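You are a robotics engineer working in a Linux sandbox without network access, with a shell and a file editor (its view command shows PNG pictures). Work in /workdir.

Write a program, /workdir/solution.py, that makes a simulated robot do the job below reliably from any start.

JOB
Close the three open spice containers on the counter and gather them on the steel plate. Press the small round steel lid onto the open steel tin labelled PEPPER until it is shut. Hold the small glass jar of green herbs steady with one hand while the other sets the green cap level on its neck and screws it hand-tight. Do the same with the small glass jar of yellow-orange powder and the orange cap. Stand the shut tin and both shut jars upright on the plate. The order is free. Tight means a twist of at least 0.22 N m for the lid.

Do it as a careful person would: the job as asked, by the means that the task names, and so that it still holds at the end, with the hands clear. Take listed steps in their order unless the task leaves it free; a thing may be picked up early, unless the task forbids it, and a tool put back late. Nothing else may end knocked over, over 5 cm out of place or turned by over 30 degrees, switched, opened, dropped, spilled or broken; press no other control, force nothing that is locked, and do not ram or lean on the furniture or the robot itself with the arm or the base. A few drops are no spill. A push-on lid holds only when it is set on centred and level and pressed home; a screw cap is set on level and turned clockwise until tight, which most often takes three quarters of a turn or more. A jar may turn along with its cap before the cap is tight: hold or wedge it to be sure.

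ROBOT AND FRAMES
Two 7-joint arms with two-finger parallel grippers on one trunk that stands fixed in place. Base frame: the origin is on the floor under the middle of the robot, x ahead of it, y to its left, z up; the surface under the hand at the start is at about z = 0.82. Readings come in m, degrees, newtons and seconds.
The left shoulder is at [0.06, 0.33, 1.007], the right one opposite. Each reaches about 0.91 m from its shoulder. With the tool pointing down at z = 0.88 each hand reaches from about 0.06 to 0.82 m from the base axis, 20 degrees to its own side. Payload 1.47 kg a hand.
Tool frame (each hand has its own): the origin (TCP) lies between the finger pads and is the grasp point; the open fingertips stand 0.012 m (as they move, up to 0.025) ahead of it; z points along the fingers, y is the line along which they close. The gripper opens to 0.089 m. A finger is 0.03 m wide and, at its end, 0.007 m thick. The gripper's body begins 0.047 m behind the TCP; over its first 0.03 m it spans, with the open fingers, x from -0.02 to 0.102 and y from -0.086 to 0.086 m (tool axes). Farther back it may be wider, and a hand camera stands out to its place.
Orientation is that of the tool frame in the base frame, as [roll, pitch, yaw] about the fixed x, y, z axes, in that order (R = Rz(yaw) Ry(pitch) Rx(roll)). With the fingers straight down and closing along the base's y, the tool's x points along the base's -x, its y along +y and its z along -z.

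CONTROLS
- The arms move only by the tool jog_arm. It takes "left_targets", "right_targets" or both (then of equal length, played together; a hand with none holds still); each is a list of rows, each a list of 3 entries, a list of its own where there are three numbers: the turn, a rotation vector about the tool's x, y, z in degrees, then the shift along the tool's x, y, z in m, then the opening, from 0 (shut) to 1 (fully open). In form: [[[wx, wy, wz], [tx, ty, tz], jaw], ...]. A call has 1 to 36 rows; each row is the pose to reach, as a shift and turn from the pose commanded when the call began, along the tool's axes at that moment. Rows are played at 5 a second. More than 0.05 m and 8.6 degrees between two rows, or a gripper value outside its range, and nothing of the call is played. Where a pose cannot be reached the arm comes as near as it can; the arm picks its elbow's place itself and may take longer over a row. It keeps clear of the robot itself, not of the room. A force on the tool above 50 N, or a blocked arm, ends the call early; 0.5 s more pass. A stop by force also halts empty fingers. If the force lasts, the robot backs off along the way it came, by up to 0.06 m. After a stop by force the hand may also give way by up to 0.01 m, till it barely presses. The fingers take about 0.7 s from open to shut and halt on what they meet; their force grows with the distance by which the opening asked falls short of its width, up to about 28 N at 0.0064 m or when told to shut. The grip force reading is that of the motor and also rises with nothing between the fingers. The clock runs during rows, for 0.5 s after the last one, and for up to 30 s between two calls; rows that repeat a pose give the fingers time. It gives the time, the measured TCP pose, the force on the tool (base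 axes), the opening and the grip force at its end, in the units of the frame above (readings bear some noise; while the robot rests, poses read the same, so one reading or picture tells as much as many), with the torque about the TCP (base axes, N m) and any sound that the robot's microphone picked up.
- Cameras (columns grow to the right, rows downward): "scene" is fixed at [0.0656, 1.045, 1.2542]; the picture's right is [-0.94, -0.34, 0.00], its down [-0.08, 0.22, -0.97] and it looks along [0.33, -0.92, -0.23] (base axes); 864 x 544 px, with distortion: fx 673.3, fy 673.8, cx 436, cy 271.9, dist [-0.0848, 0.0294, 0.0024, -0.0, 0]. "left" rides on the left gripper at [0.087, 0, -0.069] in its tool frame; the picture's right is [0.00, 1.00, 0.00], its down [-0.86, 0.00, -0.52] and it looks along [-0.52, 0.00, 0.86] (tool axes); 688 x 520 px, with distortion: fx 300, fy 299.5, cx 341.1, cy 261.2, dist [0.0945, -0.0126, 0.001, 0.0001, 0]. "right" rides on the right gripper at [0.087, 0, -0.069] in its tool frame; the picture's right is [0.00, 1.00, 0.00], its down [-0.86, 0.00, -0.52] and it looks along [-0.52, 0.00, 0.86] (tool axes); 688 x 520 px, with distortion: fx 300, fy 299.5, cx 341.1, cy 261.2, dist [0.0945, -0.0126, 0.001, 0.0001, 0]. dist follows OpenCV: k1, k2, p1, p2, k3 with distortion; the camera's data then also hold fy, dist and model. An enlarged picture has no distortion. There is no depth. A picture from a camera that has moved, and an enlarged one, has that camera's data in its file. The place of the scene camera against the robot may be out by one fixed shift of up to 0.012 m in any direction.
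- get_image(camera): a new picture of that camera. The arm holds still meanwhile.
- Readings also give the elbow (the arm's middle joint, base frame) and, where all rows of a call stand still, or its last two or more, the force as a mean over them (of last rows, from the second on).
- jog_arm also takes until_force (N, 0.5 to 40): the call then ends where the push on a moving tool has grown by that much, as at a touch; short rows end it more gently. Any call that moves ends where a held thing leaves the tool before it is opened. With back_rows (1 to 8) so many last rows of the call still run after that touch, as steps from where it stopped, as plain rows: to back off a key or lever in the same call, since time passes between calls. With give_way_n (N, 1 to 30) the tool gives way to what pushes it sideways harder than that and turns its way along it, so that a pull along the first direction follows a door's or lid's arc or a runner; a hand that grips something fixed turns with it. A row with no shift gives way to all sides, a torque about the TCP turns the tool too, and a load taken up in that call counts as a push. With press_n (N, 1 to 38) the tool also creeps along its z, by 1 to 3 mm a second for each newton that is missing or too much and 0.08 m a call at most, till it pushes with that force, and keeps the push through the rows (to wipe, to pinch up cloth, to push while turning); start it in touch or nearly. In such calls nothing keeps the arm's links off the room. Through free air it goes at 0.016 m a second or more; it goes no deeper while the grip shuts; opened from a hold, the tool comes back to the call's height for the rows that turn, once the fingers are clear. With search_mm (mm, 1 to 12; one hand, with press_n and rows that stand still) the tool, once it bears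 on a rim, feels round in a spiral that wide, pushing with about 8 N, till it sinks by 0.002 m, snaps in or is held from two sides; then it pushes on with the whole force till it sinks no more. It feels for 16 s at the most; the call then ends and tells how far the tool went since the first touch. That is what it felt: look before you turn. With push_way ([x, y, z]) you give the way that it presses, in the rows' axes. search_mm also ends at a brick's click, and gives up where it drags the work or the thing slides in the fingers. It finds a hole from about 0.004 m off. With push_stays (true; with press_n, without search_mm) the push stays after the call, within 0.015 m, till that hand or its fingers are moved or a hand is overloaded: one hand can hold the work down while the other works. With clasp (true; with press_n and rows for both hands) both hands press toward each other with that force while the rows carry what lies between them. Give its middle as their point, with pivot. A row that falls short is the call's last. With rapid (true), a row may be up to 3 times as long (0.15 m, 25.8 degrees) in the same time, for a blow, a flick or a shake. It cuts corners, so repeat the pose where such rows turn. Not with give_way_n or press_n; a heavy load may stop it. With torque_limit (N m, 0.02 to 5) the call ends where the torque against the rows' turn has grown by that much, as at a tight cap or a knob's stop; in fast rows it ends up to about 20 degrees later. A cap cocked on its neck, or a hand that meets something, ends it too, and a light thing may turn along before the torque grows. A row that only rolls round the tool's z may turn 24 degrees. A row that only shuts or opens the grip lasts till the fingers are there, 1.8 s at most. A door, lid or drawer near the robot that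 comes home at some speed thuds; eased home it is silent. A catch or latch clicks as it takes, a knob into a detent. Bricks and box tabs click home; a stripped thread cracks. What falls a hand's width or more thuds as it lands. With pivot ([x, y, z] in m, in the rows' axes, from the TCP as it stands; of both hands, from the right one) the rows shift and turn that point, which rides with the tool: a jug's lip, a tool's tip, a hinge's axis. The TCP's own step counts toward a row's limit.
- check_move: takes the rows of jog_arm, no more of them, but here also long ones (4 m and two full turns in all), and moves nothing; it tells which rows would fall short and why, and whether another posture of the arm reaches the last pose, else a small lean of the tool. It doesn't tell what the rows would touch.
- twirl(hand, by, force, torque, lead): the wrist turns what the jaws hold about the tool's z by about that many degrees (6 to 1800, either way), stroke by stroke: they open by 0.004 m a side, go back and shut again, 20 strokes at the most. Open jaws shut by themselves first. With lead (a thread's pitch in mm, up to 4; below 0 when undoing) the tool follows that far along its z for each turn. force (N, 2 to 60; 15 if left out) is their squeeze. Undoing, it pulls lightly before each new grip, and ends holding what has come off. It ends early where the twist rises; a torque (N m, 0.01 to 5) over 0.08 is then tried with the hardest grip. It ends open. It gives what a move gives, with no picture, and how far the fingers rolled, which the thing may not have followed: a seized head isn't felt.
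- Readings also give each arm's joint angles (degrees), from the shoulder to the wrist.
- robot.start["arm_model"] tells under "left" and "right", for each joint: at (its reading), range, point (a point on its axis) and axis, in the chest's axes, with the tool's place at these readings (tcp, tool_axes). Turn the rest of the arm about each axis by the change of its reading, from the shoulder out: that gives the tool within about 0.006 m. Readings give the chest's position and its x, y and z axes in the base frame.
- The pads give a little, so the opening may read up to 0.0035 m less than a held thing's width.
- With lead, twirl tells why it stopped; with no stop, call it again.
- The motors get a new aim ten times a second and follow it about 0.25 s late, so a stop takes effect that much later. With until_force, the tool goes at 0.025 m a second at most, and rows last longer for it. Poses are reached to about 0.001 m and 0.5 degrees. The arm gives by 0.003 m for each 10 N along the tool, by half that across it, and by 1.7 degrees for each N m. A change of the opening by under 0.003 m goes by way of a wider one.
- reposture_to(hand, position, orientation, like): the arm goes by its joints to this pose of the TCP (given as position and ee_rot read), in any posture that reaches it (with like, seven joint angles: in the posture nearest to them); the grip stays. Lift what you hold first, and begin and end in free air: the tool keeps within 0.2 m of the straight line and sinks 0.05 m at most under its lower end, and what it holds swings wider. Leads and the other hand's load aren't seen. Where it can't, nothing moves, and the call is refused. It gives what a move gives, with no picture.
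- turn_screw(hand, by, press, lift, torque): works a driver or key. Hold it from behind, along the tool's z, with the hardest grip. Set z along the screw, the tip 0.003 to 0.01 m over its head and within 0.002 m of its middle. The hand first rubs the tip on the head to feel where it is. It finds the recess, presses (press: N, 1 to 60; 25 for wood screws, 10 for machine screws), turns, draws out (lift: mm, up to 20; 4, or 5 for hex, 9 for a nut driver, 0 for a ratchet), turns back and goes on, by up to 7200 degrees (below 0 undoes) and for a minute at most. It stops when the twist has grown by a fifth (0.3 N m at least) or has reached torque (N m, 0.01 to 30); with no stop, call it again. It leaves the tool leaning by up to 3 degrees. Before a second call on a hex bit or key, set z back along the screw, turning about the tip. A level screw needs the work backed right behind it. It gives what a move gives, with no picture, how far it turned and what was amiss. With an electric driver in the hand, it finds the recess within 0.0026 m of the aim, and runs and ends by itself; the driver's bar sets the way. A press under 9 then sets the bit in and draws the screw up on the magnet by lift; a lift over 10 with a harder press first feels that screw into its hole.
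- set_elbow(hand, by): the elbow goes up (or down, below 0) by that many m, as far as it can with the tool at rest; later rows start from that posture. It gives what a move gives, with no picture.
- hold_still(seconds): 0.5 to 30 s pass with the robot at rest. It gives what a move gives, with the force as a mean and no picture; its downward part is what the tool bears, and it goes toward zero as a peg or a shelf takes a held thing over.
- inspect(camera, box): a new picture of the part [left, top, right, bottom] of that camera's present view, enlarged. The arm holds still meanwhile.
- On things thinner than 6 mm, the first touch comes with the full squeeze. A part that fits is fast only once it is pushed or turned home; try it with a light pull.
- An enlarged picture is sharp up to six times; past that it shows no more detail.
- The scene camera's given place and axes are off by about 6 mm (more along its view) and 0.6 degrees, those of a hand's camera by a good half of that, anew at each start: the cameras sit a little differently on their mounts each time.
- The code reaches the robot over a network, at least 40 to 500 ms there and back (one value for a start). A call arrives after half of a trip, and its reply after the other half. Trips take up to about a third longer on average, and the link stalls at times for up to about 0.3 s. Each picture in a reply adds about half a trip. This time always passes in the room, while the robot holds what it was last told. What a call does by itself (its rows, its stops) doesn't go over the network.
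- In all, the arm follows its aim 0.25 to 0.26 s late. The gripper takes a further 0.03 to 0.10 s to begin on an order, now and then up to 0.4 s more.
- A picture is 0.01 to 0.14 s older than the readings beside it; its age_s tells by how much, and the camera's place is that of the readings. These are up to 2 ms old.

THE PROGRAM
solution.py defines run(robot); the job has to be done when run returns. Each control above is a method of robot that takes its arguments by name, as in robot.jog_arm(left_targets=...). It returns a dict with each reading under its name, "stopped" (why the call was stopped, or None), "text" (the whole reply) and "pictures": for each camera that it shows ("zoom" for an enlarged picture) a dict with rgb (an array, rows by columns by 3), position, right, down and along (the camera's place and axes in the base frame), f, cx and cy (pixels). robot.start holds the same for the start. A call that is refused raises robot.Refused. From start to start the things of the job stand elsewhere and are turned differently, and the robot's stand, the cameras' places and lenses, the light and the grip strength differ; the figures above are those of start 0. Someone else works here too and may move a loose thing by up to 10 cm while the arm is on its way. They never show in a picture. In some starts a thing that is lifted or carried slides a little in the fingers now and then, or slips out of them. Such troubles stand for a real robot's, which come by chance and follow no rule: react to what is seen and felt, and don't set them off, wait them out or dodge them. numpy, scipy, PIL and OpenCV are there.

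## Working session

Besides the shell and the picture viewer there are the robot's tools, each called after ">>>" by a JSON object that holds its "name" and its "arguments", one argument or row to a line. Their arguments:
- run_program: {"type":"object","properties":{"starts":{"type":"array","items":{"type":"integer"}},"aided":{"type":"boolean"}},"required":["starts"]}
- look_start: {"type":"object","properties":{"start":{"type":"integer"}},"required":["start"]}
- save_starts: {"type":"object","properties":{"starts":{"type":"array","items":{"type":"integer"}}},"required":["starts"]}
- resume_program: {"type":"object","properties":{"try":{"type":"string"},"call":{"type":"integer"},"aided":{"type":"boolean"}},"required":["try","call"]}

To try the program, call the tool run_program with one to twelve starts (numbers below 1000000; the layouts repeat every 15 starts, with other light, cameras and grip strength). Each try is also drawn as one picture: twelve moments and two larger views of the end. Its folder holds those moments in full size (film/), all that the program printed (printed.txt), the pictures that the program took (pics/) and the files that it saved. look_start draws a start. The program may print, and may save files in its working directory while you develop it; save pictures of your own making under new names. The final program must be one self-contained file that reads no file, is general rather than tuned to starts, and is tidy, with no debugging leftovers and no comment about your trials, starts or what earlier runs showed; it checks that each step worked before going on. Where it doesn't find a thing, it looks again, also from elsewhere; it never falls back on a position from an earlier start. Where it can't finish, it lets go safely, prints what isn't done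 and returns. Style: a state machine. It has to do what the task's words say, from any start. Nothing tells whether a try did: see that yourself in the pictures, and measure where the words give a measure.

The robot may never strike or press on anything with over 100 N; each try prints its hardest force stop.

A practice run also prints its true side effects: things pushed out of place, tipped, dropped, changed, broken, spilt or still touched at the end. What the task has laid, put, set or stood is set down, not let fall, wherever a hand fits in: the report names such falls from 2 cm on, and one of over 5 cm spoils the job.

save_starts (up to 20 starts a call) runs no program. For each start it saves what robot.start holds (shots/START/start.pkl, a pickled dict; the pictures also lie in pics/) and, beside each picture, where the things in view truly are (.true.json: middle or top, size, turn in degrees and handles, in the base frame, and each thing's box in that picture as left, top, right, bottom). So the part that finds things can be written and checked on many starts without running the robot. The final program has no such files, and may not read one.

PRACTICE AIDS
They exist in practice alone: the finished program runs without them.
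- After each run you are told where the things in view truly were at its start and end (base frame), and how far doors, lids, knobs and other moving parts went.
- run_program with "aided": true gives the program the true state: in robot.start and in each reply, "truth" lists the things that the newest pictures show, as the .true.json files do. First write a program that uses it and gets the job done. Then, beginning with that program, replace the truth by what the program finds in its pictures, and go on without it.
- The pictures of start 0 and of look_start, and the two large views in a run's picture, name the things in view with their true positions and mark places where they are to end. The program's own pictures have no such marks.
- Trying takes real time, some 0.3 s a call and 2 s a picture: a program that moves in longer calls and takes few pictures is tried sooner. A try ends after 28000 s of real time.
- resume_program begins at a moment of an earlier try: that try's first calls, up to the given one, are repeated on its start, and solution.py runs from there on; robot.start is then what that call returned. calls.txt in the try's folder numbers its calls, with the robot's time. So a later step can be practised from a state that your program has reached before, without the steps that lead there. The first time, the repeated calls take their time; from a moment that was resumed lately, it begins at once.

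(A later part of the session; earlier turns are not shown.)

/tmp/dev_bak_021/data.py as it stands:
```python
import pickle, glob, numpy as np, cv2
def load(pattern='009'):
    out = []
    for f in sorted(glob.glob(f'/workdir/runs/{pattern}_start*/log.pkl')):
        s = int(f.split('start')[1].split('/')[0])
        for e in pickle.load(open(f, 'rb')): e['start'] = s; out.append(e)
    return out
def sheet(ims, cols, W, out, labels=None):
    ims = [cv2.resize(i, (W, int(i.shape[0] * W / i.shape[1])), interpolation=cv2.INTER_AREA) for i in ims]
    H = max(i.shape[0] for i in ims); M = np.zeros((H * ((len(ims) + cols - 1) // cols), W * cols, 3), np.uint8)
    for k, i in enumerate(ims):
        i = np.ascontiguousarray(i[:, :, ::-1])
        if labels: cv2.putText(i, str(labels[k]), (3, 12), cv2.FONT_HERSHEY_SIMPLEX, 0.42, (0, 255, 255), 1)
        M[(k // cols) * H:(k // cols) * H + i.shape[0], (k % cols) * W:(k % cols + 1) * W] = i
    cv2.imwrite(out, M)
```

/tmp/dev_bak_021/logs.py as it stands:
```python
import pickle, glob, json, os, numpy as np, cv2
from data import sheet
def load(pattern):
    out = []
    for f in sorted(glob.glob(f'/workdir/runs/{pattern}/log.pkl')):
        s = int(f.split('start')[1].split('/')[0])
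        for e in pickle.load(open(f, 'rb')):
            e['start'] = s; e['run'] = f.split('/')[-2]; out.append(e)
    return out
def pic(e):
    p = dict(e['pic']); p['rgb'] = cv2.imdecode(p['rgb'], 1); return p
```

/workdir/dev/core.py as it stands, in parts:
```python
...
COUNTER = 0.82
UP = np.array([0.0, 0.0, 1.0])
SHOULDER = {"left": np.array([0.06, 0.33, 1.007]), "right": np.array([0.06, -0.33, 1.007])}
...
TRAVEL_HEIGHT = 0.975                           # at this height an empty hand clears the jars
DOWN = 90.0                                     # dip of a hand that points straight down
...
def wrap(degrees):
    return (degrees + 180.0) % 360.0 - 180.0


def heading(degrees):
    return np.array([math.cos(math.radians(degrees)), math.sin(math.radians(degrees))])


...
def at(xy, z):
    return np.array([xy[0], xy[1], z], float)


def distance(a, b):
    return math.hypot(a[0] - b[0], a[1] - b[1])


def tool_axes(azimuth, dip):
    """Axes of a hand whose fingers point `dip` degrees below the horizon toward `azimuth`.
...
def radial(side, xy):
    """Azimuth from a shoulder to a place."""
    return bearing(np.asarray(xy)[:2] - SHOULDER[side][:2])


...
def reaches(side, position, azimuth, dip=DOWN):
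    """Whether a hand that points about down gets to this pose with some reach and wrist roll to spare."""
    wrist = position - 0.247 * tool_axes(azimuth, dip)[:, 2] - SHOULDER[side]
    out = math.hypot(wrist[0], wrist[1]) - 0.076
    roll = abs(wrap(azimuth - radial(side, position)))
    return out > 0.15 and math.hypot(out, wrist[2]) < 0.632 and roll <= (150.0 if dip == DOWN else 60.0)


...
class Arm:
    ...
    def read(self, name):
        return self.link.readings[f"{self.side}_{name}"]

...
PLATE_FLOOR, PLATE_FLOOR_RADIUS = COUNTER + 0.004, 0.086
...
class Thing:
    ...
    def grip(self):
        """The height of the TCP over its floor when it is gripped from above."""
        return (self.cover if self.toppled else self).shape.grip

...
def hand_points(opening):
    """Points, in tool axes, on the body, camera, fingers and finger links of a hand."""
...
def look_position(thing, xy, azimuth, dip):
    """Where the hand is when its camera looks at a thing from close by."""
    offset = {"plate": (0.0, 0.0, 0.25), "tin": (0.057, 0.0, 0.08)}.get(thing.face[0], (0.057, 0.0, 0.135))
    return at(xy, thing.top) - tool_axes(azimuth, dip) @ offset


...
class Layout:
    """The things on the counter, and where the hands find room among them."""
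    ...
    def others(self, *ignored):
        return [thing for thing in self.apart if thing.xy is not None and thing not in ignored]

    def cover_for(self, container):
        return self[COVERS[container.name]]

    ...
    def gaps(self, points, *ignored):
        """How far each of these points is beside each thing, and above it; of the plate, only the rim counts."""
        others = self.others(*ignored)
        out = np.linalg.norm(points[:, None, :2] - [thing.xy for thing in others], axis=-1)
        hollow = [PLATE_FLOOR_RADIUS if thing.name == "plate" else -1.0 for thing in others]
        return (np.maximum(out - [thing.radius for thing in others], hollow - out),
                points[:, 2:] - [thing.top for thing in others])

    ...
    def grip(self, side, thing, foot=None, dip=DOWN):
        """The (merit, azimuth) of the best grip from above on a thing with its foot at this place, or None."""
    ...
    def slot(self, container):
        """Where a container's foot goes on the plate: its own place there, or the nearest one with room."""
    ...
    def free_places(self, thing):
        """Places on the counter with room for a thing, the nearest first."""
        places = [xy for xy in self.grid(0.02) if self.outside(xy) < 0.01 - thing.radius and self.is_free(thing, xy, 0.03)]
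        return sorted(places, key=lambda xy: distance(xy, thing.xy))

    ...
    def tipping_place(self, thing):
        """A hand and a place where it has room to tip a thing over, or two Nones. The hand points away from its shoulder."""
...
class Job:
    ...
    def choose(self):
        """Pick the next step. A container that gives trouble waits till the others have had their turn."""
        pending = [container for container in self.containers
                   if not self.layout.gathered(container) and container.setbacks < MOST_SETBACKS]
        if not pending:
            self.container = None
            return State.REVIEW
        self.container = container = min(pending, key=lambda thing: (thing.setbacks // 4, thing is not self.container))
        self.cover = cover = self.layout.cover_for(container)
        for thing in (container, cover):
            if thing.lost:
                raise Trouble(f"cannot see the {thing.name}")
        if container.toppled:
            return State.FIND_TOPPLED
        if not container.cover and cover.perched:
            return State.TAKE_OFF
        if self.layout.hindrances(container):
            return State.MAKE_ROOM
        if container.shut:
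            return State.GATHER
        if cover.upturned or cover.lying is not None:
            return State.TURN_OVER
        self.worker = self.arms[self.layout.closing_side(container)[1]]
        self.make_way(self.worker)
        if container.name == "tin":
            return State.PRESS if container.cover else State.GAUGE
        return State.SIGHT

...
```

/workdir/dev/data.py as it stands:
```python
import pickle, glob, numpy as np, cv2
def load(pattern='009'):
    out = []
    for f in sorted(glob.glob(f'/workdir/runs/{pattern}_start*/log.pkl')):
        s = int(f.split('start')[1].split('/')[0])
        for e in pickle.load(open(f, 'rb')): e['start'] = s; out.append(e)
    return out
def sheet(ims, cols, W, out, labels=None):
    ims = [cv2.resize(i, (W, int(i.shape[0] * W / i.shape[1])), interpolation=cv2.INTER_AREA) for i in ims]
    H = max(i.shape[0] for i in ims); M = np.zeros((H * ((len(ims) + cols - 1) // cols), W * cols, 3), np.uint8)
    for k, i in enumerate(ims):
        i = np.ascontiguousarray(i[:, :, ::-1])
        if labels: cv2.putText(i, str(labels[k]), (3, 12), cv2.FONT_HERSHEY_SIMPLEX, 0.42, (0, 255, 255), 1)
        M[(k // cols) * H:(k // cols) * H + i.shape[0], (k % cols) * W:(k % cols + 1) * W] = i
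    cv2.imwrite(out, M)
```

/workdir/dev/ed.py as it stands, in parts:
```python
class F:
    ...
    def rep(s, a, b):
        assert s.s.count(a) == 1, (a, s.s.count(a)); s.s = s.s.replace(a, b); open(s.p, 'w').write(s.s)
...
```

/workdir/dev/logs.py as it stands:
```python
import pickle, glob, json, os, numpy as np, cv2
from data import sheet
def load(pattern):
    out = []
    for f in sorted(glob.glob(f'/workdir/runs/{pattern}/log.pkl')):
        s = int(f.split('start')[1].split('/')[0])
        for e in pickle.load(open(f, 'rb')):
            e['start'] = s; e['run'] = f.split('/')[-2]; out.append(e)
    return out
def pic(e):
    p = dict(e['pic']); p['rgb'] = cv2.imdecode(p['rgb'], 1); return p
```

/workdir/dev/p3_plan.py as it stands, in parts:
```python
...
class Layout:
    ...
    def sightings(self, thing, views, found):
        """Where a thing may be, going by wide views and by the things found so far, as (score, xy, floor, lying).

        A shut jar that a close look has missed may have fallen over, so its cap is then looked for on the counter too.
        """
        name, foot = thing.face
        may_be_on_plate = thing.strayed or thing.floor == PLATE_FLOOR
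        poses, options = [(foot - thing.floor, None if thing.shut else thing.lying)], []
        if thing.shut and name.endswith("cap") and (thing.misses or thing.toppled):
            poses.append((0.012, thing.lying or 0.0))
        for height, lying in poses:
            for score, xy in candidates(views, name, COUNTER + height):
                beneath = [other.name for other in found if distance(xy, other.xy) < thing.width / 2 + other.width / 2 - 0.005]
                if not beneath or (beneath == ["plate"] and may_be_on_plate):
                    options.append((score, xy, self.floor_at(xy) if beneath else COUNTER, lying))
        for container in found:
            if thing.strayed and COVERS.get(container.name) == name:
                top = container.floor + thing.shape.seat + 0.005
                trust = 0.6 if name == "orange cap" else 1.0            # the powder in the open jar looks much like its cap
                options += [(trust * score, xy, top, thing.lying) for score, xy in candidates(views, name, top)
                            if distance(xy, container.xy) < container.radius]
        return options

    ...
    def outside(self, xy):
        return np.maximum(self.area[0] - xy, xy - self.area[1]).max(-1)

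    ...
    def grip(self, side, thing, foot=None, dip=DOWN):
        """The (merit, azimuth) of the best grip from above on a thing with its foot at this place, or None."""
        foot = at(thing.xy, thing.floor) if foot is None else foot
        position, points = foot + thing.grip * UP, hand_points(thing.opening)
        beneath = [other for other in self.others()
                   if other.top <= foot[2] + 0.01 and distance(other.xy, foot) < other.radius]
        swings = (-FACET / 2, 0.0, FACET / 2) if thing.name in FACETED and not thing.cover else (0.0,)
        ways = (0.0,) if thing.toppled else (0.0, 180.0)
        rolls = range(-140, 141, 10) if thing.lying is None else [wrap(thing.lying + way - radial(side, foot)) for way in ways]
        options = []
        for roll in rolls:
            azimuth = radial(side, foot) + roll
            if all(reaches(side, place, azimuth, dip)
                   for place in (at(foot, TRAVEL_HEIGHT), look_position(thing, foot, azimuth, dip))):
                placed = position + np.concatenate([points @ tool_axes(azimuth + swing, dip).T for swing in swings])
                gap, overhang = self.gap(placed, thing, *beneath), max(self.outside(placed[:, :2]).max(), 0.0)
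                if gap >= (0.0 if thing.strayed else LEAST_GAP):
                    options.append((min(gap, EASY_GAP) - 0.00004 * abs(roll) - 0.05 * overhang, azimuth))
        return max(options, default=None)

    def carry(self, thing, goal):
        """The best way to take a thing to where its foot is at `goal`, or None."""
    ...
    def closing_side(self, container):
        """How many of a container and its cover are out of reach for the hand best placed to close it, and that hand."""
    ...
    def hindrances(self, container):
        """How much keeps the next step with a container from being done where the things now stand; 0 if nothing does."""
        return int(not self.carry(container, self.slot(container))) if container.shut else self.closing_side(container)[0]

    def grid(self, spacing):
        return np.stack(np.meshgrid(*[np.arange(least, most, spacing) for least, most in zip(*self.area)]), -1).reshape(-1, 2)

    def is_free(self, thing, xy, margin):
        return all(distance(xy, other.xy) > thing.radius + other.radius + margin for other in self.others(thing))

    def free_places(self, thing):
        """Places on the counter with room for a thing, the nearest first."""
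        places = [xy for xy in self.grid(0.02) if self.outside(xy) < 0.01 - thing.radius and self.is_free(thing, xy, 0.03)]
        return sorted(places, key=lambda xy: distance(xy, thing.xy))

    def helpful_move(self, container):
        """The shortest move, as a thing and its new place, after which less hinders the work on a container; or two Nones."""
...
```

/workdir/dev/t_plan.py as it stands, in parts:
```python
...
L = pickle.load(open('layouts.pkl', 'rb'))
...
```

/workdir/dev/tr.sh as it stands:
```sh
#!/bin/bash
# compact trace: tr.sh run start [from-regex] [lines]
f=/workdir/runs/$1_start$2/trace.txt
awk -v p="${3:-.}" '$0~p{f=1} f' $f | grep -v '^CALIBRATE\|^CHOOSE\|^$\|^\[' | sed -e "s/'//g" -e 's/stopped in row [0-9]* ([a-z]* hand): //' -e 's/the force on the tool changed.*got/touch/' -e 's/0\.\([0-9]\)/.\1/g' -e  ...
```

```bash
cd /workdir/dev; for s in 103 105; do echo == $s; ./tr.sh 034 $s 'TOPPLE' 200 200 | grep -i 'topple\|measure\|TROUBLE\|^TURN\|^FIND\|call .* touch'; done; echo == 102; ./tr.sh 034 102 '.' 40 200; echo; ./tr.sh 034 105 'MAKE_ROOM' 12 200
```

```text
== 103
  ** TOPPLE o jar toward -15 az -15 dip 12.0 call 153
     call 157 l [.3842, -.1979, .8922] F [1.0, .0, .3] w .0428 touch 
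  TROUBLE injected topple call 162 {left: ([.3481, -.188, .9007], .0), right: ([.3598, -.5, 1.1501], .0884)}
   measure call 197 l plate/plate xy [.637  .2739] moved 1.7 rise 1.5 shown 1.00  ERR [-1.  -.1] z .83 tilt 0 yaw 1.0
   measure call 200 l o jar/o cap xy [ .3739 -.191 ] moved 21.4 rise .3 shown .11 REJECTED  ERR [-47.1  -2. ] z .842 tilt 90 yaw 81.0
  TROUBLE the o jar is not where it was seen call 200 {left: ([.3022, -.1603, 1.059], .0609), right: ([.3598, -.5003, 1.1499], .0884)}
   identify {plate: [.637, .272], g jar: [.485, .153], o jar: [.468, -.195, TOPPLED], tin: [.58, .084], lid: [.45, .32], g cap: [.498, .082]} True
FIND_TOPPLED call 212 t 342.9 o jar
   measure call 216 r o jar/o cap xy [ .4171 -.1889] moved 51.4 rise .0 shown .51 [-8, True] ERR [-3.9  .1] z .842 tilt 90 yaw 81.0
   measure call 218 r o jar/o cap xy [ .4201 -.1889] moved 3.0 rise .0 shown .77 [-8, True] ERR [-.9  .1] z .842 tilt 90 yaw 81.0
TURN_OVER call 218 t 351.8 o jar
   measure call 221 r o jar/o cap xy [ .4201 -.1889] moved .0 rise .0 shown .75 [-8, True] ERR [-.9  .1] z .842 tilt 90 yaw 81.0
     call 235 r [.4288, -.1267, .8466] F [-.1, .3, .6] w .0425 touch 
     call 243 r [.4164, -.1336, .8853] F [-.7, -.1, .4] w .0415 touch 
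   measure call 257 l plate/plate xy [.6369 .2739] moved 1.7 rise 1.3 shown .98  ERR [-1.1 -.1] z .83 tilt 0 yaw 1.0
   measure call 260 l o jar/o cap xy [ .4281 -.1273] moved 3.3 rise -3.3 shown .95  ERR [.1 .7] z .87 tilt 0 yaw -166.0
  ** TOPPLE o jar toward 45 az 225 dip 6.0 call 264
     call 268 l [.453, -.1038, .8909] F [.4, -1.3, -.2] w .0418 touch 
  TROUBLE injected topple call 273 {left: ([.4275, -.1288, .9437], .0), right: ([.3601, -.5, 1.15], .0887)}
   measure call 309 l plate/plate xy [.6369 .2742] moved 2.1 rise 1.6 shown 1.00  ERR [-1.1  .2] z .83 tilt 0 yaw 1.0
   measure call 312 l o jar/o cap xy [ .4438 -.1075] moved 26.9 rise -34.4 shown .29 REJECTED  ERR [-22.2 -26.5] z .842 tilt 90 yaw 138.0
  TROUBLE the o jar is not where it was seen call 312 {left: ([.3806, -.0993, 1.0588], .0609), right: ([.3604, -.4997, 1.1496], .0887)}
   identify {plate: [.636, .272], g jar: [.485, .154], o jar: [.495, -.044, TOPPLED], tin: [.58, .084], lid: [.45, .32], g cap: [.498, .081]} True
FIND_TOPPLED call 324 t 518.6 o jar
   measure call 330 r o jar/o cap xy [ .465 -.071] moved 4.4 rise .0 shown .46 [28, True] ERR [-1. 10.] z .842 tilt 90 yaw 138.0
   measure call 334 r o jar/o cap xy [ .465 -.08 ] moved 9.0 rise .0 shown .57 [48, True] ERR [-1.  1.] z .842 tilt 90 yaw 138.0
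TURN_OVER call 334 t 531.6 o jar
   measure call 337 r o jar/o cap xy [ .465 -.08 ] moved .0 rise .0 shown .61 [48, True] ERR [-1.  1.] z .842 tilt 90 yaw 138.0
     call 347 r [.4701, -.0869, .8471] F [.3, .0, .5] w .0423 touch 
     call 355 r [.4595, -.094, .8873] F [.3, .1, -.8] w .0418 touch 
   measure call 371 l plate/plate xy [.6369 .2738] moved 2.5 rise 1.4 shown .98  ERR [-1.1 -.2] z .83 tilt 0 yaw 1.0
   measure call 376 l o jar/o cap xy [ .4701 -.0873] moved 4.0 rise -3.5 shown .98  ERR [ .1 -.3] z .87 tilt 0 yaw 74.0
     call 422 l [.6745, .2413, .8971] F [-.4, .1, 1.0] w .043 touch 
   measure call 437 l plate/plate xy [.6369 .2739] moved 1.7 rise 1.5 shown .97  ERR [-1.1 -.1] z .83 tilt 0 yaw 1.0
   measure call 437 l o jar/o cap xy [.6742 .2404] moved 4.3 rise -2.5 shown .83  ERR [-.8 -.6] z .874 tilt 0 yaw 112.0
END t 68.9 calls 439 troubles 4 {left: array([-.00109926, -.00117354,  .00670936]), right: array([-.00452052,  .00032678,  .00927238])}
== 105
  ** TOPPLE g jar toward -115 az 65 dip 6.0 call 177
  TROUBLE injected topple call 186 {left: ([.3598, .5, 1.15], .0881), right: ([.4426, .0222, .9374], .0323)}
     call 190 r [.4426, .0227, .9373] F [-.1, -.4, .8] w .0318 touch 
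   measure call 207 l plate/plate xy [.6924 .0405] moved .3 rise 1.6 shown 1.00  ERR [ .4 -.5] z .83 tilt 0 yaw -3.0
   measure call 214 r g jar/g cap xy [ .4318 -.0022] moved 2.3 rise -7.1 shown 1.00  ERR [-.2 -.2] z .87 tilt 0 yaw -158.0
  ** TOPPLE g jar toward 70 az 70 dip 12.0 call 222
     call 226 r [.4515, .0522, .8804] F [.0, -.3, -.2] w .042 touch 
  TROUBLE injected topple call 231 {left: ([.3597, .5003, 1.1501], .0881), right: ([.4403, .0226, .9374], .0)}
   measure call 266 l plate/plate xy [.6919 .0405] moved .3 rise 1.2 shown .99  ERR [-.1 -.5] z .83 tilt 0 yaw -3.0
   measure call 271 r g jar/g cap xy [.4288 .014 ] moved 16.7 rise -7.3 shown .04 REJECTED  ERR [-26.2 -41. ] z .842 tilt 90 yaw 159.0
  TROUBLE the g jar is not where it was seen call 271 {left: ([.36, .4997, 1.1501], .0881), right: ([.353, -.0726, 1.0277], .061)}
   identify {plate: [.692, .042], g jar: [.47, .096, TOPPLED], o jar: [.441, -.292], tin: [.548, .147], lid: [.499, .269], o cap: [.579, -.171]} True
FIND_TOPPLED call 283 t 435.9 g jar
   measure call 287 l g jar/g cap xy [.4518 .0536] moved 45.7 rise .0 shown .69 [68, True] ERR [-3.2 -1.4] z .842 tilt 90 yaw 159.0
   measure call 289 l g jar/g cap xy [.4548 .0536] moved 3.0 rise .0 shown .73 [68, True] ERR [-.2 -1.4] z .842 tilt 90 yaw 159.0
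TURN_OVER call 289 t 444.7 g jar
   measure call 292 l g jar/g cap xy [.4548 .0536] moved .0 rise .0 shown .73 [68, True] ERR [-.2 -1.4] z .842 tilt 90 yaw 159.0
     call 304 l [.488, .0095, .8472] F [1.3, -.7, -.3] w .041 touch 
     call 312 l [.4793, .0154, .8921] F [-.2, -.1, -.4] w .0418 touch 
   measure call 326 l plate/plate xy [.6919 .0406] moved .4 rise 1.2 shown .97  ERR [-.1 -.4] z .83 tilt 0 yaw -3.0
   measure call 331 r g jar/g cap xy [.4929 .0042] moved 2.9 rise -6.8 shown 1.00  ERR [-.1 -.8] z .87 tilt 0 yaw 128.0
     call 354 r [.7293, .0103, .8968] F [-.4, -.5, .7] w .0427 touch 
   measure call 370 l plate/plate xy [.6921 .0405] moved 2.4 rise 1.3 shown .97  ERR [ .1 -.5] z .83 tilt 0 yaw -3.0
   measure call 370 l g jar/g cap xy [.7301 .0105] moved 2.2 rise -8.1 shown .89  ERR [ .1 -.5] z .874 tilt 0 yaw 117.0
END t 573.4 calls 372 troubles 4 {left: array([-.00163944,  .00137973,  .00013457]), right: array([ .00425714, -.00050199, -.00175985])}
== 102
PLAN 102
SURVEY call 0 t .0 
   identify {plate: [.639, .039], g jar: [.552, -.146], o jar: [.42, -.173], tin: [.422, .088], lid: [.449, .219], g cap: [.499, -.023], o cap: [.529, -.222]} True
   measure call 11 l lid/lid xy [.4501 .2211] moved 2.1 rise 3.8 shown .97  ERR [.1 1.1] z .827 tilt 0 yaw -9.0
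   measure call 16 l lid/lid xy [.4513 .2188] moved 2.6 rise 3.7 shown 1.00  ERR [ 1.3 -1.2] z .827 tilt 0 yaw -9.0
   measure call 22 r o cap/o cap xy [ .5293 -.2239] moved 1.9 rise -.1 shown .93  ERR [-.7 -3.9] z .829 tilt 0 yaw -9.0
   measure call 25 r o cap/o cap xy [ .527  -.2183] moved 6.1 rise .4 shown 1.00  ERR [-3.   1.7] z .829 tilt 0 yaw -9.0
MAKE_ROOM call 26 t 38.9 g jar
  TROUBLE there is no room to work on the g jar call 26 {left: ([.3598, .5002, 1.15], .0889), right: ([.4903, -.1837, .973], .0886)}
RECOVER call 26 t 38.9 g jar
SURVEY call 33 t 49.9 g jar
   identify {plate: [.639, .04], g jar: [.551, -.143], o jar: [.423, -.168], tin: [.421, .089], lid: [.449, .221], g cap: [.498, -.021], o cap: [.528, -.219]} True
MAKE_ROOM call 39 t 54.4 g jar
  TROUBLE there is no room to work on the g jar call 39 {left: ([.46, .19, 1.1999], .0889), right: ([.4599, -.19, 1.2001], .0886)}
RECOVER call 39 t 54.4 g jar
SURVEY call 47 t 7.6 g jar
   identify {plate: [.639, .04], g jar: [.55, -.142], o jar: [.422, -.169], tin: [.421, .088], lid: [.45, .22], g cap: [.499, -.021], o cap: [.529, -.22]} True
MAKE_ROOM call 53 t 75.2 g jar
  TROUBLE there is no room to work on the g jar call 53 {left: ([.4599, .19, 1.2001], .0889), right: ([.46, -.1902, 1.2004], .0886)}
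RECOVER call 53 t 75.2 g jar
SURVEY call 61 t 93.3 g jar
   identify {plate: [.639, .04], g jar: [.551, -.143], o jar: [.423, -.169], tin: [.421, .088], lid: [.449, .219], g cap: [.499, -.022], o cap: [.529, -.221]} True
MAKE_ROOM call 67 t 97.8 g jar
  TROUBLE there is no room to work on the g jar call 67 {left: ([.4597, .1897, 1.2003], .0889), right: ([.4596, -.19, 1.2], .0886)}
RECOVER call 67 t 97.8 g jar
SURVEY call 75 t 114.4 g jar
   identify {plate: [.639, .04], g jar: [.551, -.142], o jar: [.427, -.169], tin: [.423, .089], lid: [.45, .221], g cap: [.498, -.021], o cap: [.528, -.221]} True
MAKE_ROOM call 81 t 119.0 g jar
  TROUBLE there is no room to work on the g jar call 81 {left: ([.4603, .1901, 1.1999], .0889), right: ([.4598, -.19, 1.2002], .0886)}
RECOVER call 81 t 119.0 g jar
SURVEY call 89 t 136.3 g jar
   identify {plate: [.639, .04], g jar: [.551, -.143], o jar: [.422, -.17], tin: [.422, .089], lid: [.45, .22], g cap: [.499, -.021], o cap: [.528, -.219]} True
MAKE_ROOM call 95 t 14.7 g jar
  TROUBLE there is no room to work on the g jar call 95 {left: ([.4602, .19, 1.2003], .0889), right: ([.4596, -.1901, 1.2], .0886)}
RECOVER call 95 t 14.7 g jar
SURVEY call 103 t 157.8 g jar
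   identify {plate: [.639, .04], g jar: [.55, -.143], o jar: [.423, -.168], tin: [.422, .089], lid: [.45, .22], g cap: [.498, -.021], o cap: [.528, -.219]} True
MAKE_ROOM call 109 t 162.5 g jar
  TROUBLE there is no room to work on the g jar call 109 {left: ([.4602, .1901, 1.1998], .0889), right: ([.46, -.19, 1.2001], .0886)}
RECOVER call 109 t 162.5 g jar

MAKE_ROOM call 26 t 4.0 g jar
   measure call 34 l tin/tin xy [.4286 .1158] moved 1.5 rise -.1 shown .90  ERR [-.4 -.2] z .857 tilt 0 yaw 174.0
   way tin l dip 90 az -40>-18 lifts 0 0 0 (.0s)
  TROUBLE the left hand falls short of its goal call 45 {left: ([.4738, .1342, .9029], .0699), right: ([.3595, -.5001, 1.1501], .0888)}
RECOVER call 45 t 69.8 g jar
     call 49 l [.4733, .1348, .9014] F [.1, .3, .6] w .0696 touch 
SURVEY call 54 t 8.5 g jar
   identify {plate: [.692, .041], g jar: [.431, .005], o jar: [.444, -.289], tin: [.469, .136], lid: [.499, .269], g cap: [.55, .029], o cap: [.579, -.171]} True
MAKE_ROOM call 60 t 85.0 g jar
   measure call 65 l tin/tin xy [.4698 .1368] moved .8 rise -.1 shown 1.00  ERR [-.2 -.2] z .857 tilt 0 yaw -167.0
   way tin l dip 90 az -25>-20 lifts 0 0 (.0s)
     call 75 l [.5489, .1474, .8842] F [-.5, -.3, .0] w .0711 touch 
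```

```bash
cd /workdir/runs/034_start105; ls; sed -n 34,50p calls.txt | cut -c1-420
```

```text
calls.txt
film
film.png
log.pkl
pics
printed.txt
solution.py
trace.txt
34 55.6 s inspect
35 56.9 s jog_arm
36 57.7 s jog_arm
37 61.4 s jog_arm
38 62.9 s jog_arm
39 63.9 s jog_arm
40 65.1 s jog_arm
41 66.1 s jog_arm
42 66.9 s jog_arm
43 68.0 s jog_arm
44 68.8 s jog_arm
45 69.8 s jog_arm
46 70.6 s jog_arm
47 71.5 s jog_arm
48 72.3 s jog_arm
49 73.5 s jog_arm
50 74.5 s jog_arm
```

```bash
cd /workdir/dev; cat t_plan.py; echo ------; cat t_rand.py; echo -----; cat fuzz.py | head -150
```

```text
import time, sys, itertools
exec(''.join(open(f).read() for f in ('p1_motion.py', 'p2_vision.py', 'p2b_survey.py', 'p3_plan.py')))
import pickle
L = pickle.load(open('layouts.pkl', 'rb'))
def fmt(W, t, k, goal):
    t0 = time.process_time(); legs = W.way(t, k, goal); dt = time.process_time() - t0
    pts = [t.xy] + [p[:2] for p, _ in legs]; ln = sum(distance(a, b) for a, b in zip(pts, pts[1:]))
    return f'{k.side[0]}{k.dip:.0f} {ln:.2f}+{ln - distance(t.xy, goal):.2f} [' + ' '.join(f'{l*1000:.0f}' for _, l in legs) + ']' + (f' {dt:.1f}s' if dt > .5 else '')
def play(P, order=tuple(COVERS)):
    W = Layout()
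    for n, xy in P.items(): W[n].xy = np.array(xy, float)
    pl = [t.xy for t in W.others()]; W.area = np.min(pl, 0), np.max(pl, 0)
    out = []; c = None
    for step in range(14):
        pending = [W[n] for n in order if not W.gathered(W[n])]
        if not pending: return True, out
        c = c if c in pending else pending[0]
        if W.hindrances(c):
            t, xy = W.helpful_move(c)
            if t is None: return False, out + ['stuck ' + c.name]
            k = W.carry(t, at(xy, COUNTER))
            out.append(f'MOVE {t.name} ' + fmt(W, t, k, at(xy, COUNTER))); t.xy = xy; t.floor = COUNTER
        elif not c.shut:
            side = W.closing_side(c)[1]; cov = W[COVERS[c.name]]; g = W.grip(side, cov)
            az = W.grip(side, c)[1] if c.name == 'tin' else stroke(c.xy, W.hold(c))[0]
            out.append(f'{cov.name} ' + fmt(W, cov, Carry(side, DOWN, g[1], az), c.xy)); c.cover = cov; c.shut = True
        else:
            s = W.slot(c); k = W.carry(c, s)
            out.append(f'{c.name} ' + fmt(W, c, k, s)); c.xy = s[:2]; c.floor = PLATE_FLOOR
    return False, out
if __name__ == '__main__':
    for s in L:
        t0 = time.time(); ok, out = play(L[s])
        print(s, ok, round(time.time() - t0, 1)); [print('    ', o) for o in out]
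------
from t_plan import *
import collections
if len(sys.argv) == 1:
    for s, P in L.items():
        sh = np.array(P['lid']) - (.45, .27)
        g = min((distance(P[a], P[b]) - SHAPES[a].radius - SHAPES[b].radius, a, b) for a, b in itertools.combinations(P, 2))
        print(s, sh.round(2), {k[:7]: (np.array(P[k]) - sh).round(2).tolist() for k in ('plate', 'tin', 'green jar', 'orange jar')}, round(g[0], 3), g[1:])
    sys.exit()
t0 = time.time(); C = collections.Counter()
for seed in range(int(sys.argv[1]), 10 ** 6):
    if time.time() - t0 > float(sys.argv[2]): break
    rng = np.random.default_rng(seed); sh = rng.choice([-.05, 0, .05], 2)
    while True:
        P = {'plate': (.64, .09) if rng.random() < .7 else (rng.uniform(.58, .65), rng.uniform(-.05, .25)), 'lid': (.45, .27), 'green cap': (.5, .03), 'orange cap': (.53, -.17),
             'tin': (rng.uniform(.37, .6), rng.uniform(-.1, .38)), 'green jar': (rng.uniform(.35, .6), rng.uniform(-.2, .15)), 'orange jar': (rng.uniform(.34, .61), rng.uniform(-.46, -.1))}
        if all(distance(P[a], P[b]) - SHAPES[a].radius - SHAPES[b].radius > (.035 if 'plate' not in (a, b) else .02) for a, b in itertools.combinations(P, 2)): break
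    P = {k: np.array(v) + sh for k, v in P.items()}
    ok, out = play(P); C[ok, sum('MOVE' in o for o in out)] += 1
    if not ok: print(seed, {k: v.round(2).tolist() for k, v in P.items()}, [o.split(' [')[0] for o in out])
print(sorted(C.items()))
-----
import sys, pickle, traceback, collections, io, contextlib, time
exec(''.join(open(f).read() for f in ('p1_motion.py', 'p2_vision.py', 'p2b_survey.py', 'p3_plan.py', 'p4_job.py')))
L = pickle.load(open('layouts.pkl', 'rb'))
class Fake:
    class Refused(Exception): pass
    def __init__(s, rng, p):
        s.rng, s.p = rng, p; s.n = 0
        s.pos = {'left': np.array([.35, .17, 1.16]), 'right': np.array([.37, -.14, 1.18])}
        s.R = {k: tool_axes(0, 90) for k in s.pos}; s.w = {k: .089 for k in s.pos}; s.start = s.reply(None); s.start['pictures'] = {'left': 0, 'right': 0}
    def reply(s, stopped):
        s.n += 1
        if s.n > 30000: raise RuntimeError('endless')
        r = {'stopped': stopped, 'text': 'snap' if s.rng.random() < .5 else '', 'pictures': {'left': 0, 'right': 0, 'zoom': 0}}
        t = s.rng.choice([0, .1, .4], p=[.5, .2, .3])
        for k in s.pos:
            r.update({k + '_position': s.pos[k].tolist(), k + '_ee_rot': Rotation.from_matrix(s.R[k]).as_euler('xyz', degrees=True).tolist(),
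                      k + '_gripper_width': s.w[k], k + '_joint angles': [0] * 6 + [0], k + '_ft_torque': [0, 0, t * (1 if k == 'right' else -1)]})
        return r
    def jog_arm(s, left_targets=None, right_targets=None, until_force=None, **kw):
        k, rows = ('left', left_targets) if left_targets else ('right', right_targets)
        assert 1 <= len(rows) <= 36
        prev = (np.zeros(3), Rotation.identity())
        for w, t, j in rows:
            assert np.isfinite([*w, *t, j]).all() and 0 <= j <= 1, (w, t, j)
            r = Rotation.from_rotvec(w, degrees=True); d = (prev[1].inv() * r).as_rotvec(degrees=True)
            assert np.linalg.norm(t - prev[0]) <= .05 and (np.linalg.norm(d) <= 8.6 or (np.linalg.norm(d[:2]) < .01 and abs(d[2]) <= 24)), ('ROW', d, t - prev[0]); prev = (np.array(t), r)
        if s.rng.random() < s.p * .02: raise s.Refused('no')
        stopped, row = None, rows[-1]
        caller = {f.name for f in traceback.extract_stack(limit=5)}
        touch = until_force and 'lower' in caller and 'transport' not in caller
        if s.rng.random() < (1 - s.p if touch else s.p * .2 if until_force else s.p * .03):
            stopped = s.rng.choice(["touch; the commanded pose now lies on the row's line", 'the held thing left the tool', 'force'], p=[.96, .02, .02] if until_force else [0, .6, .4])
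            row = rows[int(len(rows) * .7)] if s.rng.random() > s.p else rows[s.rng.integers(len(rows))]
        if 'search_mm' in kw and s.rng.random() < .8: stopped = 'it sank'
        s.pos[k] = s.pos[k] + s.R[k] @ row[1]; s.R[k] = s.R[k] @ Rotation.from_rotvec(row[0], degrees=True).as_matrix()
        s.w[k] = row[2] * .089 if row[2] else s.rng.choice([0, .04], p=[.3, .7])
        return s.reply(stopped)
    def reposture_to(s, hand, position, orientation, like):
        if s.rng.random() < s.p * .1: raise s.Refused('no')
        s.pos[hand] = np.array(position); s.R[hand] = Rotation.from_euler('xyz', orientation, degrees=True).as_matrix(); return s.reply(None)
    def get_image(s, camera): return s.reply(None)
    def inspect(s, camera, box):
        assert box[0] < box[2] and box[1] < box[3], box
        return s.reply(None)
class View:
    def __init__(s, *a): pass
    def plain(s): return 0
    def project(s, p): return p
WideView = View
def sample(*a): return 1.0
_hm = Layout.helpful_move; slow = []
def hm(s, c):
    t = time.process_time(); r = _hm(s, c); slow.append(round(time.process_time() - t, 1)); return r
Layout.helpful_move = hm
seen = collections.Counter(); errors = collections.Counter()
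for name in [s.name.lower() for s in State if s is not State.DONE]:
    def wrapped(self, f=getattr(Job, name), name=name): seen[name] += 1; return f(self)
    setattr(Job, name, wrapped)
t0 = time.time()
for seed in range(int(sys.argv[1]), 10 ** 6):
    if time.time() - t0 > float(sys.argv[2]): break
    rng = np.random.default_rng(seed); p = rng.choice([.01, .03, .08]); P = L[seed % 15]
    def candidates(views, name, floor=COUNTER):
        things = [t for t in job.layout.apart if t.face[0] == name] or [job.layout[name]]
        t = things[0]; xy = np.array(P[t.name]) if t.xy is None else t.xy
        if rng.random() < (.7 if t.strayed else p * .2): xy = xy + rng.uniform(-.08, .08, 2)
        return [(rng.uniform(0, .4) if rng.random() < p else .8, xy + rng.normal(0, .002, 2))]
    def fit_resting(view, shape, guess, *a, **k): return guess[:2] + rng.normal(0, .0007, 2), 0.0, 0.1 if rng.random() < p * .5 else .9
    def fit_cover(view, shape, guess):
        r = rng.random(); return *fit_resting(view, shape, guess), 30.0 if r < p and shape.colour != 'steel' else None, r > 1 - p
    Thing.fills = lambda s, w: rng.random() > p * .1
    try:
        job = Job(Fake(rng, p))
        with contextlib.redirect_stdout(io.StringIO()) as out: job.run()
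        seen['runs'] += 1; seen['done'] += 'Not done' not in out.getvalue(); seen['holding'] += any(a.load for a in job.arms.values())
    except Exception as e:
        tb = traceback.extract_tb(e.__traceback__); key = ' > '.join(f.name for f in tb[2:]) + ': ' + repr(e)[:110]
        errors[key[:200]] += 1
print(dict(seen), sorted(slow)[-8:], len(slow), sum(slow)); [print(n, k) for k, n in errors.most_common(12)]
```

```bash
cd /workdir/dev; cat > t_top2.py <<'EOF'
from t_plan import *
import collections
def world(P, name, xy, az, done=()):
    W = Layout()
    for n, p in P.items(): W[n].xy = np.array(p, float)
    pl = [t.xy for t in W.others()]; W.area = np.min(pl, 0), np.max(pl, 0)
    for n in done:
        c = W[n]; c.cover = W.cover_for(c); c.shut = True; s = W.slot(c); c.xy = s[:2]; c.floor = PLATE_FLOOR
    j = W[name]; j.cover = W.cover_for(j); j.shut = True
    if xy is not None: j.xy = np.array(xy); j.lying = az; j.strayed = True
    return W, j
if len(sys.argv) == 1:
  for P, name, xy, az in (({'plate': [.689, .041], 'green jar': [.412, .064], 'orange jar': [.514, -.391], 'tin': [.474, -.129], 'lid': [.499, .221], 'green cap': [.549, -.02], 'orange cap': [.58, -.22]}, 'orange jar', (.42, .202), 104),
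                        ({'plate': [.639, .139], 'green jar': [.547, .011], 'orange jar': [.43, -.139], 'tin': [.56, .308], 'lid': [.451, .32], 'green cap': [.499, .081], 'orange cap': [.53, -.12]}, 'orange jar', (.404, -.079), 108)):
    W, j = world(P, name, xy, az)
    print([(s, W.grip(s, j), round(wrap(az - radial(s, xy)))) for s in SHOULDER], len(W.free_places(j)), W.tipping_place(j), W.area)
else:
    t0 = time.time(); C = collections.Counter()
    for seed in range(10 ** 6):
        if time.time() - t0 > float(sys.argv[1]): break
        rng = np.random.default_rng(seed); P = L[seed % 15]; name = ('green jar', 'orange jar')[seed // 15 % 2]
        done = ('tin',) if name == 'green jar' else ('tin', 'green jar')
        W, j = world(P, name, None, None, done); goal = W.slot(j)[:2]
        for _ in range(100):
            az = rng.uniform(-180, 180); f = j.xy + rng.uniform(0, 1) * (goal - j.xy); xy = f + .06 * heading(az) + rng.normal(0, .01, 2)
            if all(distance(xy + d * heading(az), o.xy) > o.radius + .021 for d in (-.035, 0, .035) for o in W.others(j)): break
        else: continue
        j.xy, j.lying, j.strayed = xy, az, True
        g = any(W.grip(s, j) for s in SHOULDER); t1 = time.time(); tp = W.tipping_place(j)[0]
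        C[name, 'grip' if g else 'nogrip', 'place' if tp else 'none'] += 1
    for k in sorted(C): print(k, C[k])
EOF
python t_top2.py; python t_top2.py 60
```

```text
[('left', None, 124), ('right', None, 48)] 61 (None, None) (array([ 0.412, -0.391]), array([0.689, 0.221]))
[('left', None, 158), ('right', (np.float64(0.011939651363974367), 107.99999999999999), 72)] 0 (None, None) (array([ 0.43 , -0.139]), array([0.639, 0.32 ]))
('green jar', 'grip', 'none') 102
('green jar', 'grip', 'place') 547
('green jar', 'nogrip', 'none') 131
('orange jar', 'grip', 'none') 9
('orange jar', 'grip', 'place') 658
('orange jar', 'nogrip', 'none') 111
```

```bash
cd /workdir/dev; export PYTHONPATH=$PYTHONPATH:/workdir/dev; cat > /tmp/q.py <<'EOF'
from core import *
from logs import *
import glob, os
for p in sorted(glob.glob('/workdir/runs/0[23]*_start*')):
    if not os.path.exists(p + '/log.pkl') or os.path.basename(p).startswith('034'): continue
    try: L = load(os.path.basename(p))
    except Exception as e: continue
    plate = None; seen = set()
    for e in L:
        for t in e.get('truth') or []:
            if t['name'] == 'steel dinner plate': plate = t['centre']
            if t['name'] in ('spice jar', 'pepper tin') and t.get('tilt', 0) > 20:
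                key = (t['name'], tuple(np.round(t['centre'], 1)))
                if key not in seen:
                    seen.add(key); print(os.path.basename(p), e['n'], t['name'], t['centre'], 'tilt', t['tilt'], 'yaw', t['yaw'], 'from plate', round(distance(t['centre'], plate), 3))
EOF
python /tmp/q.py
```

```text
022_start103 493 spice jar [0.519, 0.133, 0.842] tilt 90 yaw -43.0 from plate 0.185
022_start106 464 spice jar [0.576, 0.108, 0.875] tilt 30 yaw 151.0 from plate 0.035
022_start107 499 spice jar [0.567, -0.073, 0.85] tilt 78 yaw -69.0 from plate 0.135
022_start109 415 spice jar [0.525, -0.005, 0.842] tilt 90 yaw -46.0 from plate 0.185
033_start103 140 pepper tin [0.562, 0.111, 0.858] tilt 87 yaw -20.0 from plate 0.18
033_start104 293 spice jar [0.632, -0.043, 0.842] tilt 90 yaw -50.0 from plate 0.243
033_start106 510 spice jar [0.478, -0.007, 0.842] tilt 90 yaw 135.0 from plate 0.185
033_start107 589 spice jar [0.511, -0.123, 0.842] tilt 90 yaw -42.0 from plate 0.207
```

```bash
cd /workdir/dev; cat > /tmp/e.py <<'EOF'
import sys; sys.path.insert(0, '/workdir/dev')
from ed import F
f = F('p3_plan.py')
print(open('/workdir/dev/ed.py').read())
EOF
python /tmp/e.py; cp p3_plan.py /tmp/p3_keep.py
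sed -i 's/ways = (0.0,) if thing.toppled else (0.0, 180.0)/ways = (0.0, 180.0)/' p3_plan.py; python t_top2.py 40; cp /tmp/p3_keep.py p3_plan.py
```

```text
class F:
    def __init__(s, p): s.p = '/workdir/dev/' + p; s.s = open(s.p).read()
    def rep(s, a, b):
        assert s.s.count(a) == 1, (a, s.s.count(a)); s.s = s.s.replace(a, b); open(s.p, 'w').write(s.s)
    def between(s, a, b, new):
        i = s.s.index(a); j = s.s.index(b, i + 1) if b else len(s.s); s.s = s.s[:i] + new + s.s[j:]; open(s.p, 'w').write(s.s)

('green jar', 'grip', 'none') 73
('green jar', 'grip', 'place') 367
('green jar', 'nogrip', 'none') 57
('orange jar', 'grip', 'place') 478
('orange jar', 'nogrip', 'none') 17
```

```bash
cd /workdir/dev; cat > /tmp/e.py <<'EOF'
import sys; sys.path.insert(0, '/workdir/dev')
from ed import F
f = F('p3_plan.py')
f.rep('''        ways = (0.0,) if thing.toppled else (0.0, 180.0)
        rolls = range(-140, 141, 10) if thing.lying is None else [wrap(thing.lying + way - radial(side, foot)) for way in ways]
''', '''        rolls = range(-140, 141, 10)
        if thing.lying is not None:
            rolls = [wrap(thing.lying + way - radial(side, foot)) for way in ((0.0,) if thing.toppled else (0.0, 180.0))]
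''')
f.rep('''                beneath = [other.name for other in found if distance(xy, other.xy) < thing.width / 2 + other.width / 2 - 0.005]
''', '''                beneath = [other.name for other in found if distance(xy, other.xy) < (thing.width + other.width) / 2 - 0.005]
''')
f.rep('''        return int(not self.carry(container, self.slot(container))) if container.shut else self.closing_side(container)[0]
''', '''        if container.toppled:
            return int(not any(self.grip(side, container) for side in SHOULDER))
        return int(not self.carry(container, self.slot(container))) if container.shut else self.closing_side(container)[0]
''')
f.rep('''    def free_places(self, thing):
        """Places on the counter with room for a thing, the nearest first."""
        places = [xy for xy in self.grid(0.02) if self.outside(xy) < 0.01 - thing.radius and self.is_free(thing, xy, 0.03)]
''', '''    def free_places(self, thing):
        """Places on the counter with room for a thing, the nearest first."""
        edge, margin = 0.01 - thing.width / 2, 0.005 if thing.toppled else 0.03
        places = [xy for xy in self.grid(0.02) if self.outside(xy) < edge and self.is_free(thing, xy, margin)]
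''')
EOF
python /tmp/e.py
python - <<'EOF'
s = open('/workdir/dev/t_top2.py').read()
s = s.replace("""        g = any(""", """        t1 = time.time(); moved = None
        if W.hindrances(j):
            t, p = W.helpful_move(j)
            if t: t.xy, t.floor, moved = p, COUNTER, t.name
            C['time'] = max(C['time'], time.time() - t1)
        g = any(""").replace("C[name, 'grip' if g else 'nogrip', 'place' if tp else 'none'] += 1", "C[name, 'grip' if g else 'nogrip', 'place' if tp else 'none', str(moved)] += 1").replace("for k in sorted(C)", "for k in sorted(C, key=str)")
open('/workdir/dev/t_top2.py', 'w').write(s)
EOF
python t_top2.py; python t_top2.py 90
```

```text
[('left', None, 124), ('right', None, 48)] 154 (None, None) (array([ 0.412, -0.391]), array([0.689, 0.221]))
[('left', None, 158), ('right', (np.float64(0.011939651363974367), 107.99999999999999), 72)] 43 ('right', array([ 0.45 , -0.119])) (array([ 0.43 , -0.139]), array([0.639, 0.32 ]))
('green jar', 'grip', 'none', 'None') 7
('green jar', 'grip', 'place', 'None') 441
('green jar', 'grip', 'place', 'green jar') 7
('green jar', 'grip', 'place', 'orange jar') 1
('green jar', 'nogrip', 'none', 'None') 84
('orange jar', 'grip', 'place', 'None') 452
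('orange jar', 'grip', 'place', 'orange jar') 1
('orange jar', 'nogrip', 'none', 'None') 73
time 1.5161538124084473
```

```bash
cd /workdir/dev; cat > /tmp/q.py <<'EOF'
import sys; sys.path.insert(0, '/workdir/dev'); import os; os.chdir('/workdir/dev')
src = open('t_top2.py').read().split("if len(sys.argv) == 1:")[0]
exec(src)
n = 0
for seed in range(400):
    rng = np.random.default_rng(seed); P = L[seed % 15]; name = ('green jar', 'orange jar')[seed // 15 % 2]
    done = ('tin',) if name == 'green jar' else ('tin', 'green jar')
    W, j = world(P, name, None, None, done); goal = W.slot(j)[:2]
    for _ in range(100):
        az = rng.uniform(-180, 180); f = j.xy + rng.uniform(0, 1) * (goal - j.xy); xy = f + .06 * heading(az) + rng.normal(0, .01, 2)
        if all(distance(xy + d * heading(az), o.xy) > o.radius + .021 for d in (-.035, 0, .035) for o in W.others(j)): break
    else: continue
    j.xy, j.lying, j.strayed = xy, az, True
    if W.hindrances(j):
        out = []
        for side in SHOULDER:
            a = az; foot = at(xy, COUNTER)
            r = [reaches(side, p, a) for p in (at(foot, TRAVEL_HEIGHT), look_position(j, foot, a, DOWN))]
            pts = foot + j.grip * UP + hand_points(j.opening) @ tool_axes(a, DOWN).T
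            g = np.maximum(*W.gaps(pts, j)).min(0); o = W.others(j)[g.argmin()]
            out.append(f'{side[0]} roll {wrap(a - radial(side, xy)):.0f} d {distance(xy, SHOULDER[side]):.2f} {r}')
        print(xy.round(2), round(az), out, o.name, g.min().round(3)); n += 1
        if n > 32: break
EOF
python /tmp/q.py
```

```text
[ 0.6 -0.1] -55 ['l roll -17 d 0.69 [False, True]', 'r roll -79 d 0.59 [True, True]'] plate -0.003
[ 0.58 -0.09] -149 ['l roll -110 d 0.66 [True, False]', 'r roll -174 d 0.57 [False, False]'] orange cap 0.015
[0.53 0.01] 101 ['l roll 136 d 0.57 [True, True]', 'r roll 65 d 0.58 [True, True]'] plate -0.006
[ 0.63 -0.08] -107 ['l roll -72 d 0.70 [False, False]', 'r roll -131 d 0.63 [True, False]'] plate 0.052
[ 0.58 -0.11] -134 ['l roll -93 d 0.68 [False, False]', 'r roll -157 d 0.56 [False, False]'] plate 0.033
[ 0.55 -0.06] -176 ['l roll -137 d 0.63 [True, False]', 'r roll 155 d 0.56 [False, False]'] plate 0.029
[ 0.68 -0.05] -3 ['l roll 29 d 0.72 [False, False]', 'r roll -27 d 0.68 [False, True]'] plate -0.008
[ 0.56 -0.07] -163 ['l roll -124 d 0.64 [True, False]', 'r roll 170 d 0.56 [False, False]'] plate 0.036
[ 0.57 -0.17] -31 ['l roll 14 d 0.72 [False, True]', 'r roll -48 d 0.54 [True, True]'] orange cap -0.001
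[ 0.42 -0.31] 163 ['l roll -137 d 0.74 [False, False]', 'r roll 160 d 0.37 [False, False]'] plate 0.229
[ 0.48 -0.16] -164 ['l roll -114 d 0.65 [True, False]', 'r roll 174 d 0.45 [False, False]'] plate 0.168
[0.56 0.01] 105 ['l roll 138 d 0.60 [True, True]', 'r roll 71 d 0.61 [True, True]'] plate -0.008
[ 0.58 -0.02] 178 ['l roll -147 d 0.63 [True, False]', 'r roll 148 d 0.60 [True, False]'] plate 0.011
[ 0.37 -0.25] 174 ['l roll -124 d 0.66 [True, False]', 'r roll 160 d 0.32 [False, False]'] plate 0.274
[ 0.54 -0.32] -155 ['l roll -101 d 0.80 [False, False]', 'r roll -156 d 0.48 [False, False]'] plate 0.248
[0.56 0.03] -21 ['l roll 10 d 0.59 [True, True]', 'r roll -56 d 0.62 [True, True]'] plate -0.009
[ 0.5  -0.11] -136 ['l roll -90 d 0.62 [True, True]', 'r roll -162 d 0.49 [False, False]'] orange cap -0.001
[ 0.48 -0.15] -158 ['l roll -109 d 0.64 [True, False]', 'r roll 180 d 0.46 [False, False]'] orange cap 0.016
[0.46 0.17] 171 ['l roll -167 d 0.43 [False, False]', 'r roll 120 d 0.64 [True, False]'] plate 0.049
[ 0.62 -0.05] 14 ['l roll 48 d 0.67 [False, True]', 'r roll -13 d 0.62 [True, True]'] plate -0.009
[ 0.42 -0.33] -172 ['l roll -111 d 0.75 [False, False]', 'r roll -173 d 0.36 [False, False]'] plate 0.257
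[0.5  0.03] -3 ['l roll 31 d 0.54 [True, True]', 'r roll -42 d 0.57 [True, True]'] plate -0.008
[ 0.47 -0.16] -130 ['l roll -80 d 0.64 [True, True]', 'r roll -153 d 0.44 [False, False]'] orange cap -0.001
[ 0.54 -0.11] -149 ['l roll -106 d 0.65 [True, False]', 'r roll -174 d 0.53 [False, False]'] orange cap 0.034
[ 0.53 -0.15] -154 ['l roll -109 d 0.67 [False, False]', 'r roll -175 d 0.51 [False, False]'] orange jar -0.013
[ 0.49 -0.2 ] -138 ['l roll -87 d 0.68 [False, False]', 'r roll -155 d 0.45 [False, False]'] plate 0.115
[0.63 0.  ] -8 ['l roll 21 d 0.66 [True, True]', 'r roll -39 d 0.66 [True, True]'] plate -0.008
[ 0.55 -0.29] -151 ['l roll -100 d 0.79 [False, False]', 'r roll -157 d 0.49 [False, False]'] plate 0.188
[ 0.55 -0.17] -155 ['l roll -109 d 0.70 [False, False]', 'r roll -173 d 0.51 [False, False]'] plate 0.114
[0.51 0.03] 151 ['l roll -175 d 0.54 [False, False]', 'r roll 113 d 0.58 [True, True]'] plate -0.006
[ 0.71 -0.07] -53 ['l roll -22 d 0.76 [False, False]', 'r roll -76 d 0.70 [False, False]'] plate 0.021
[ 0.56 -0.17] -2 ['l roll 43 d 0.71 [False, False]', 'r roll -20 d 0.52 [True, True]'] orange cap -0.008
[0.51 0.15] 81 ['l roll 103 d 0.49 [True, True]', 'r roll 34 d 0.66 [True, True]'] plate -0.009
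```

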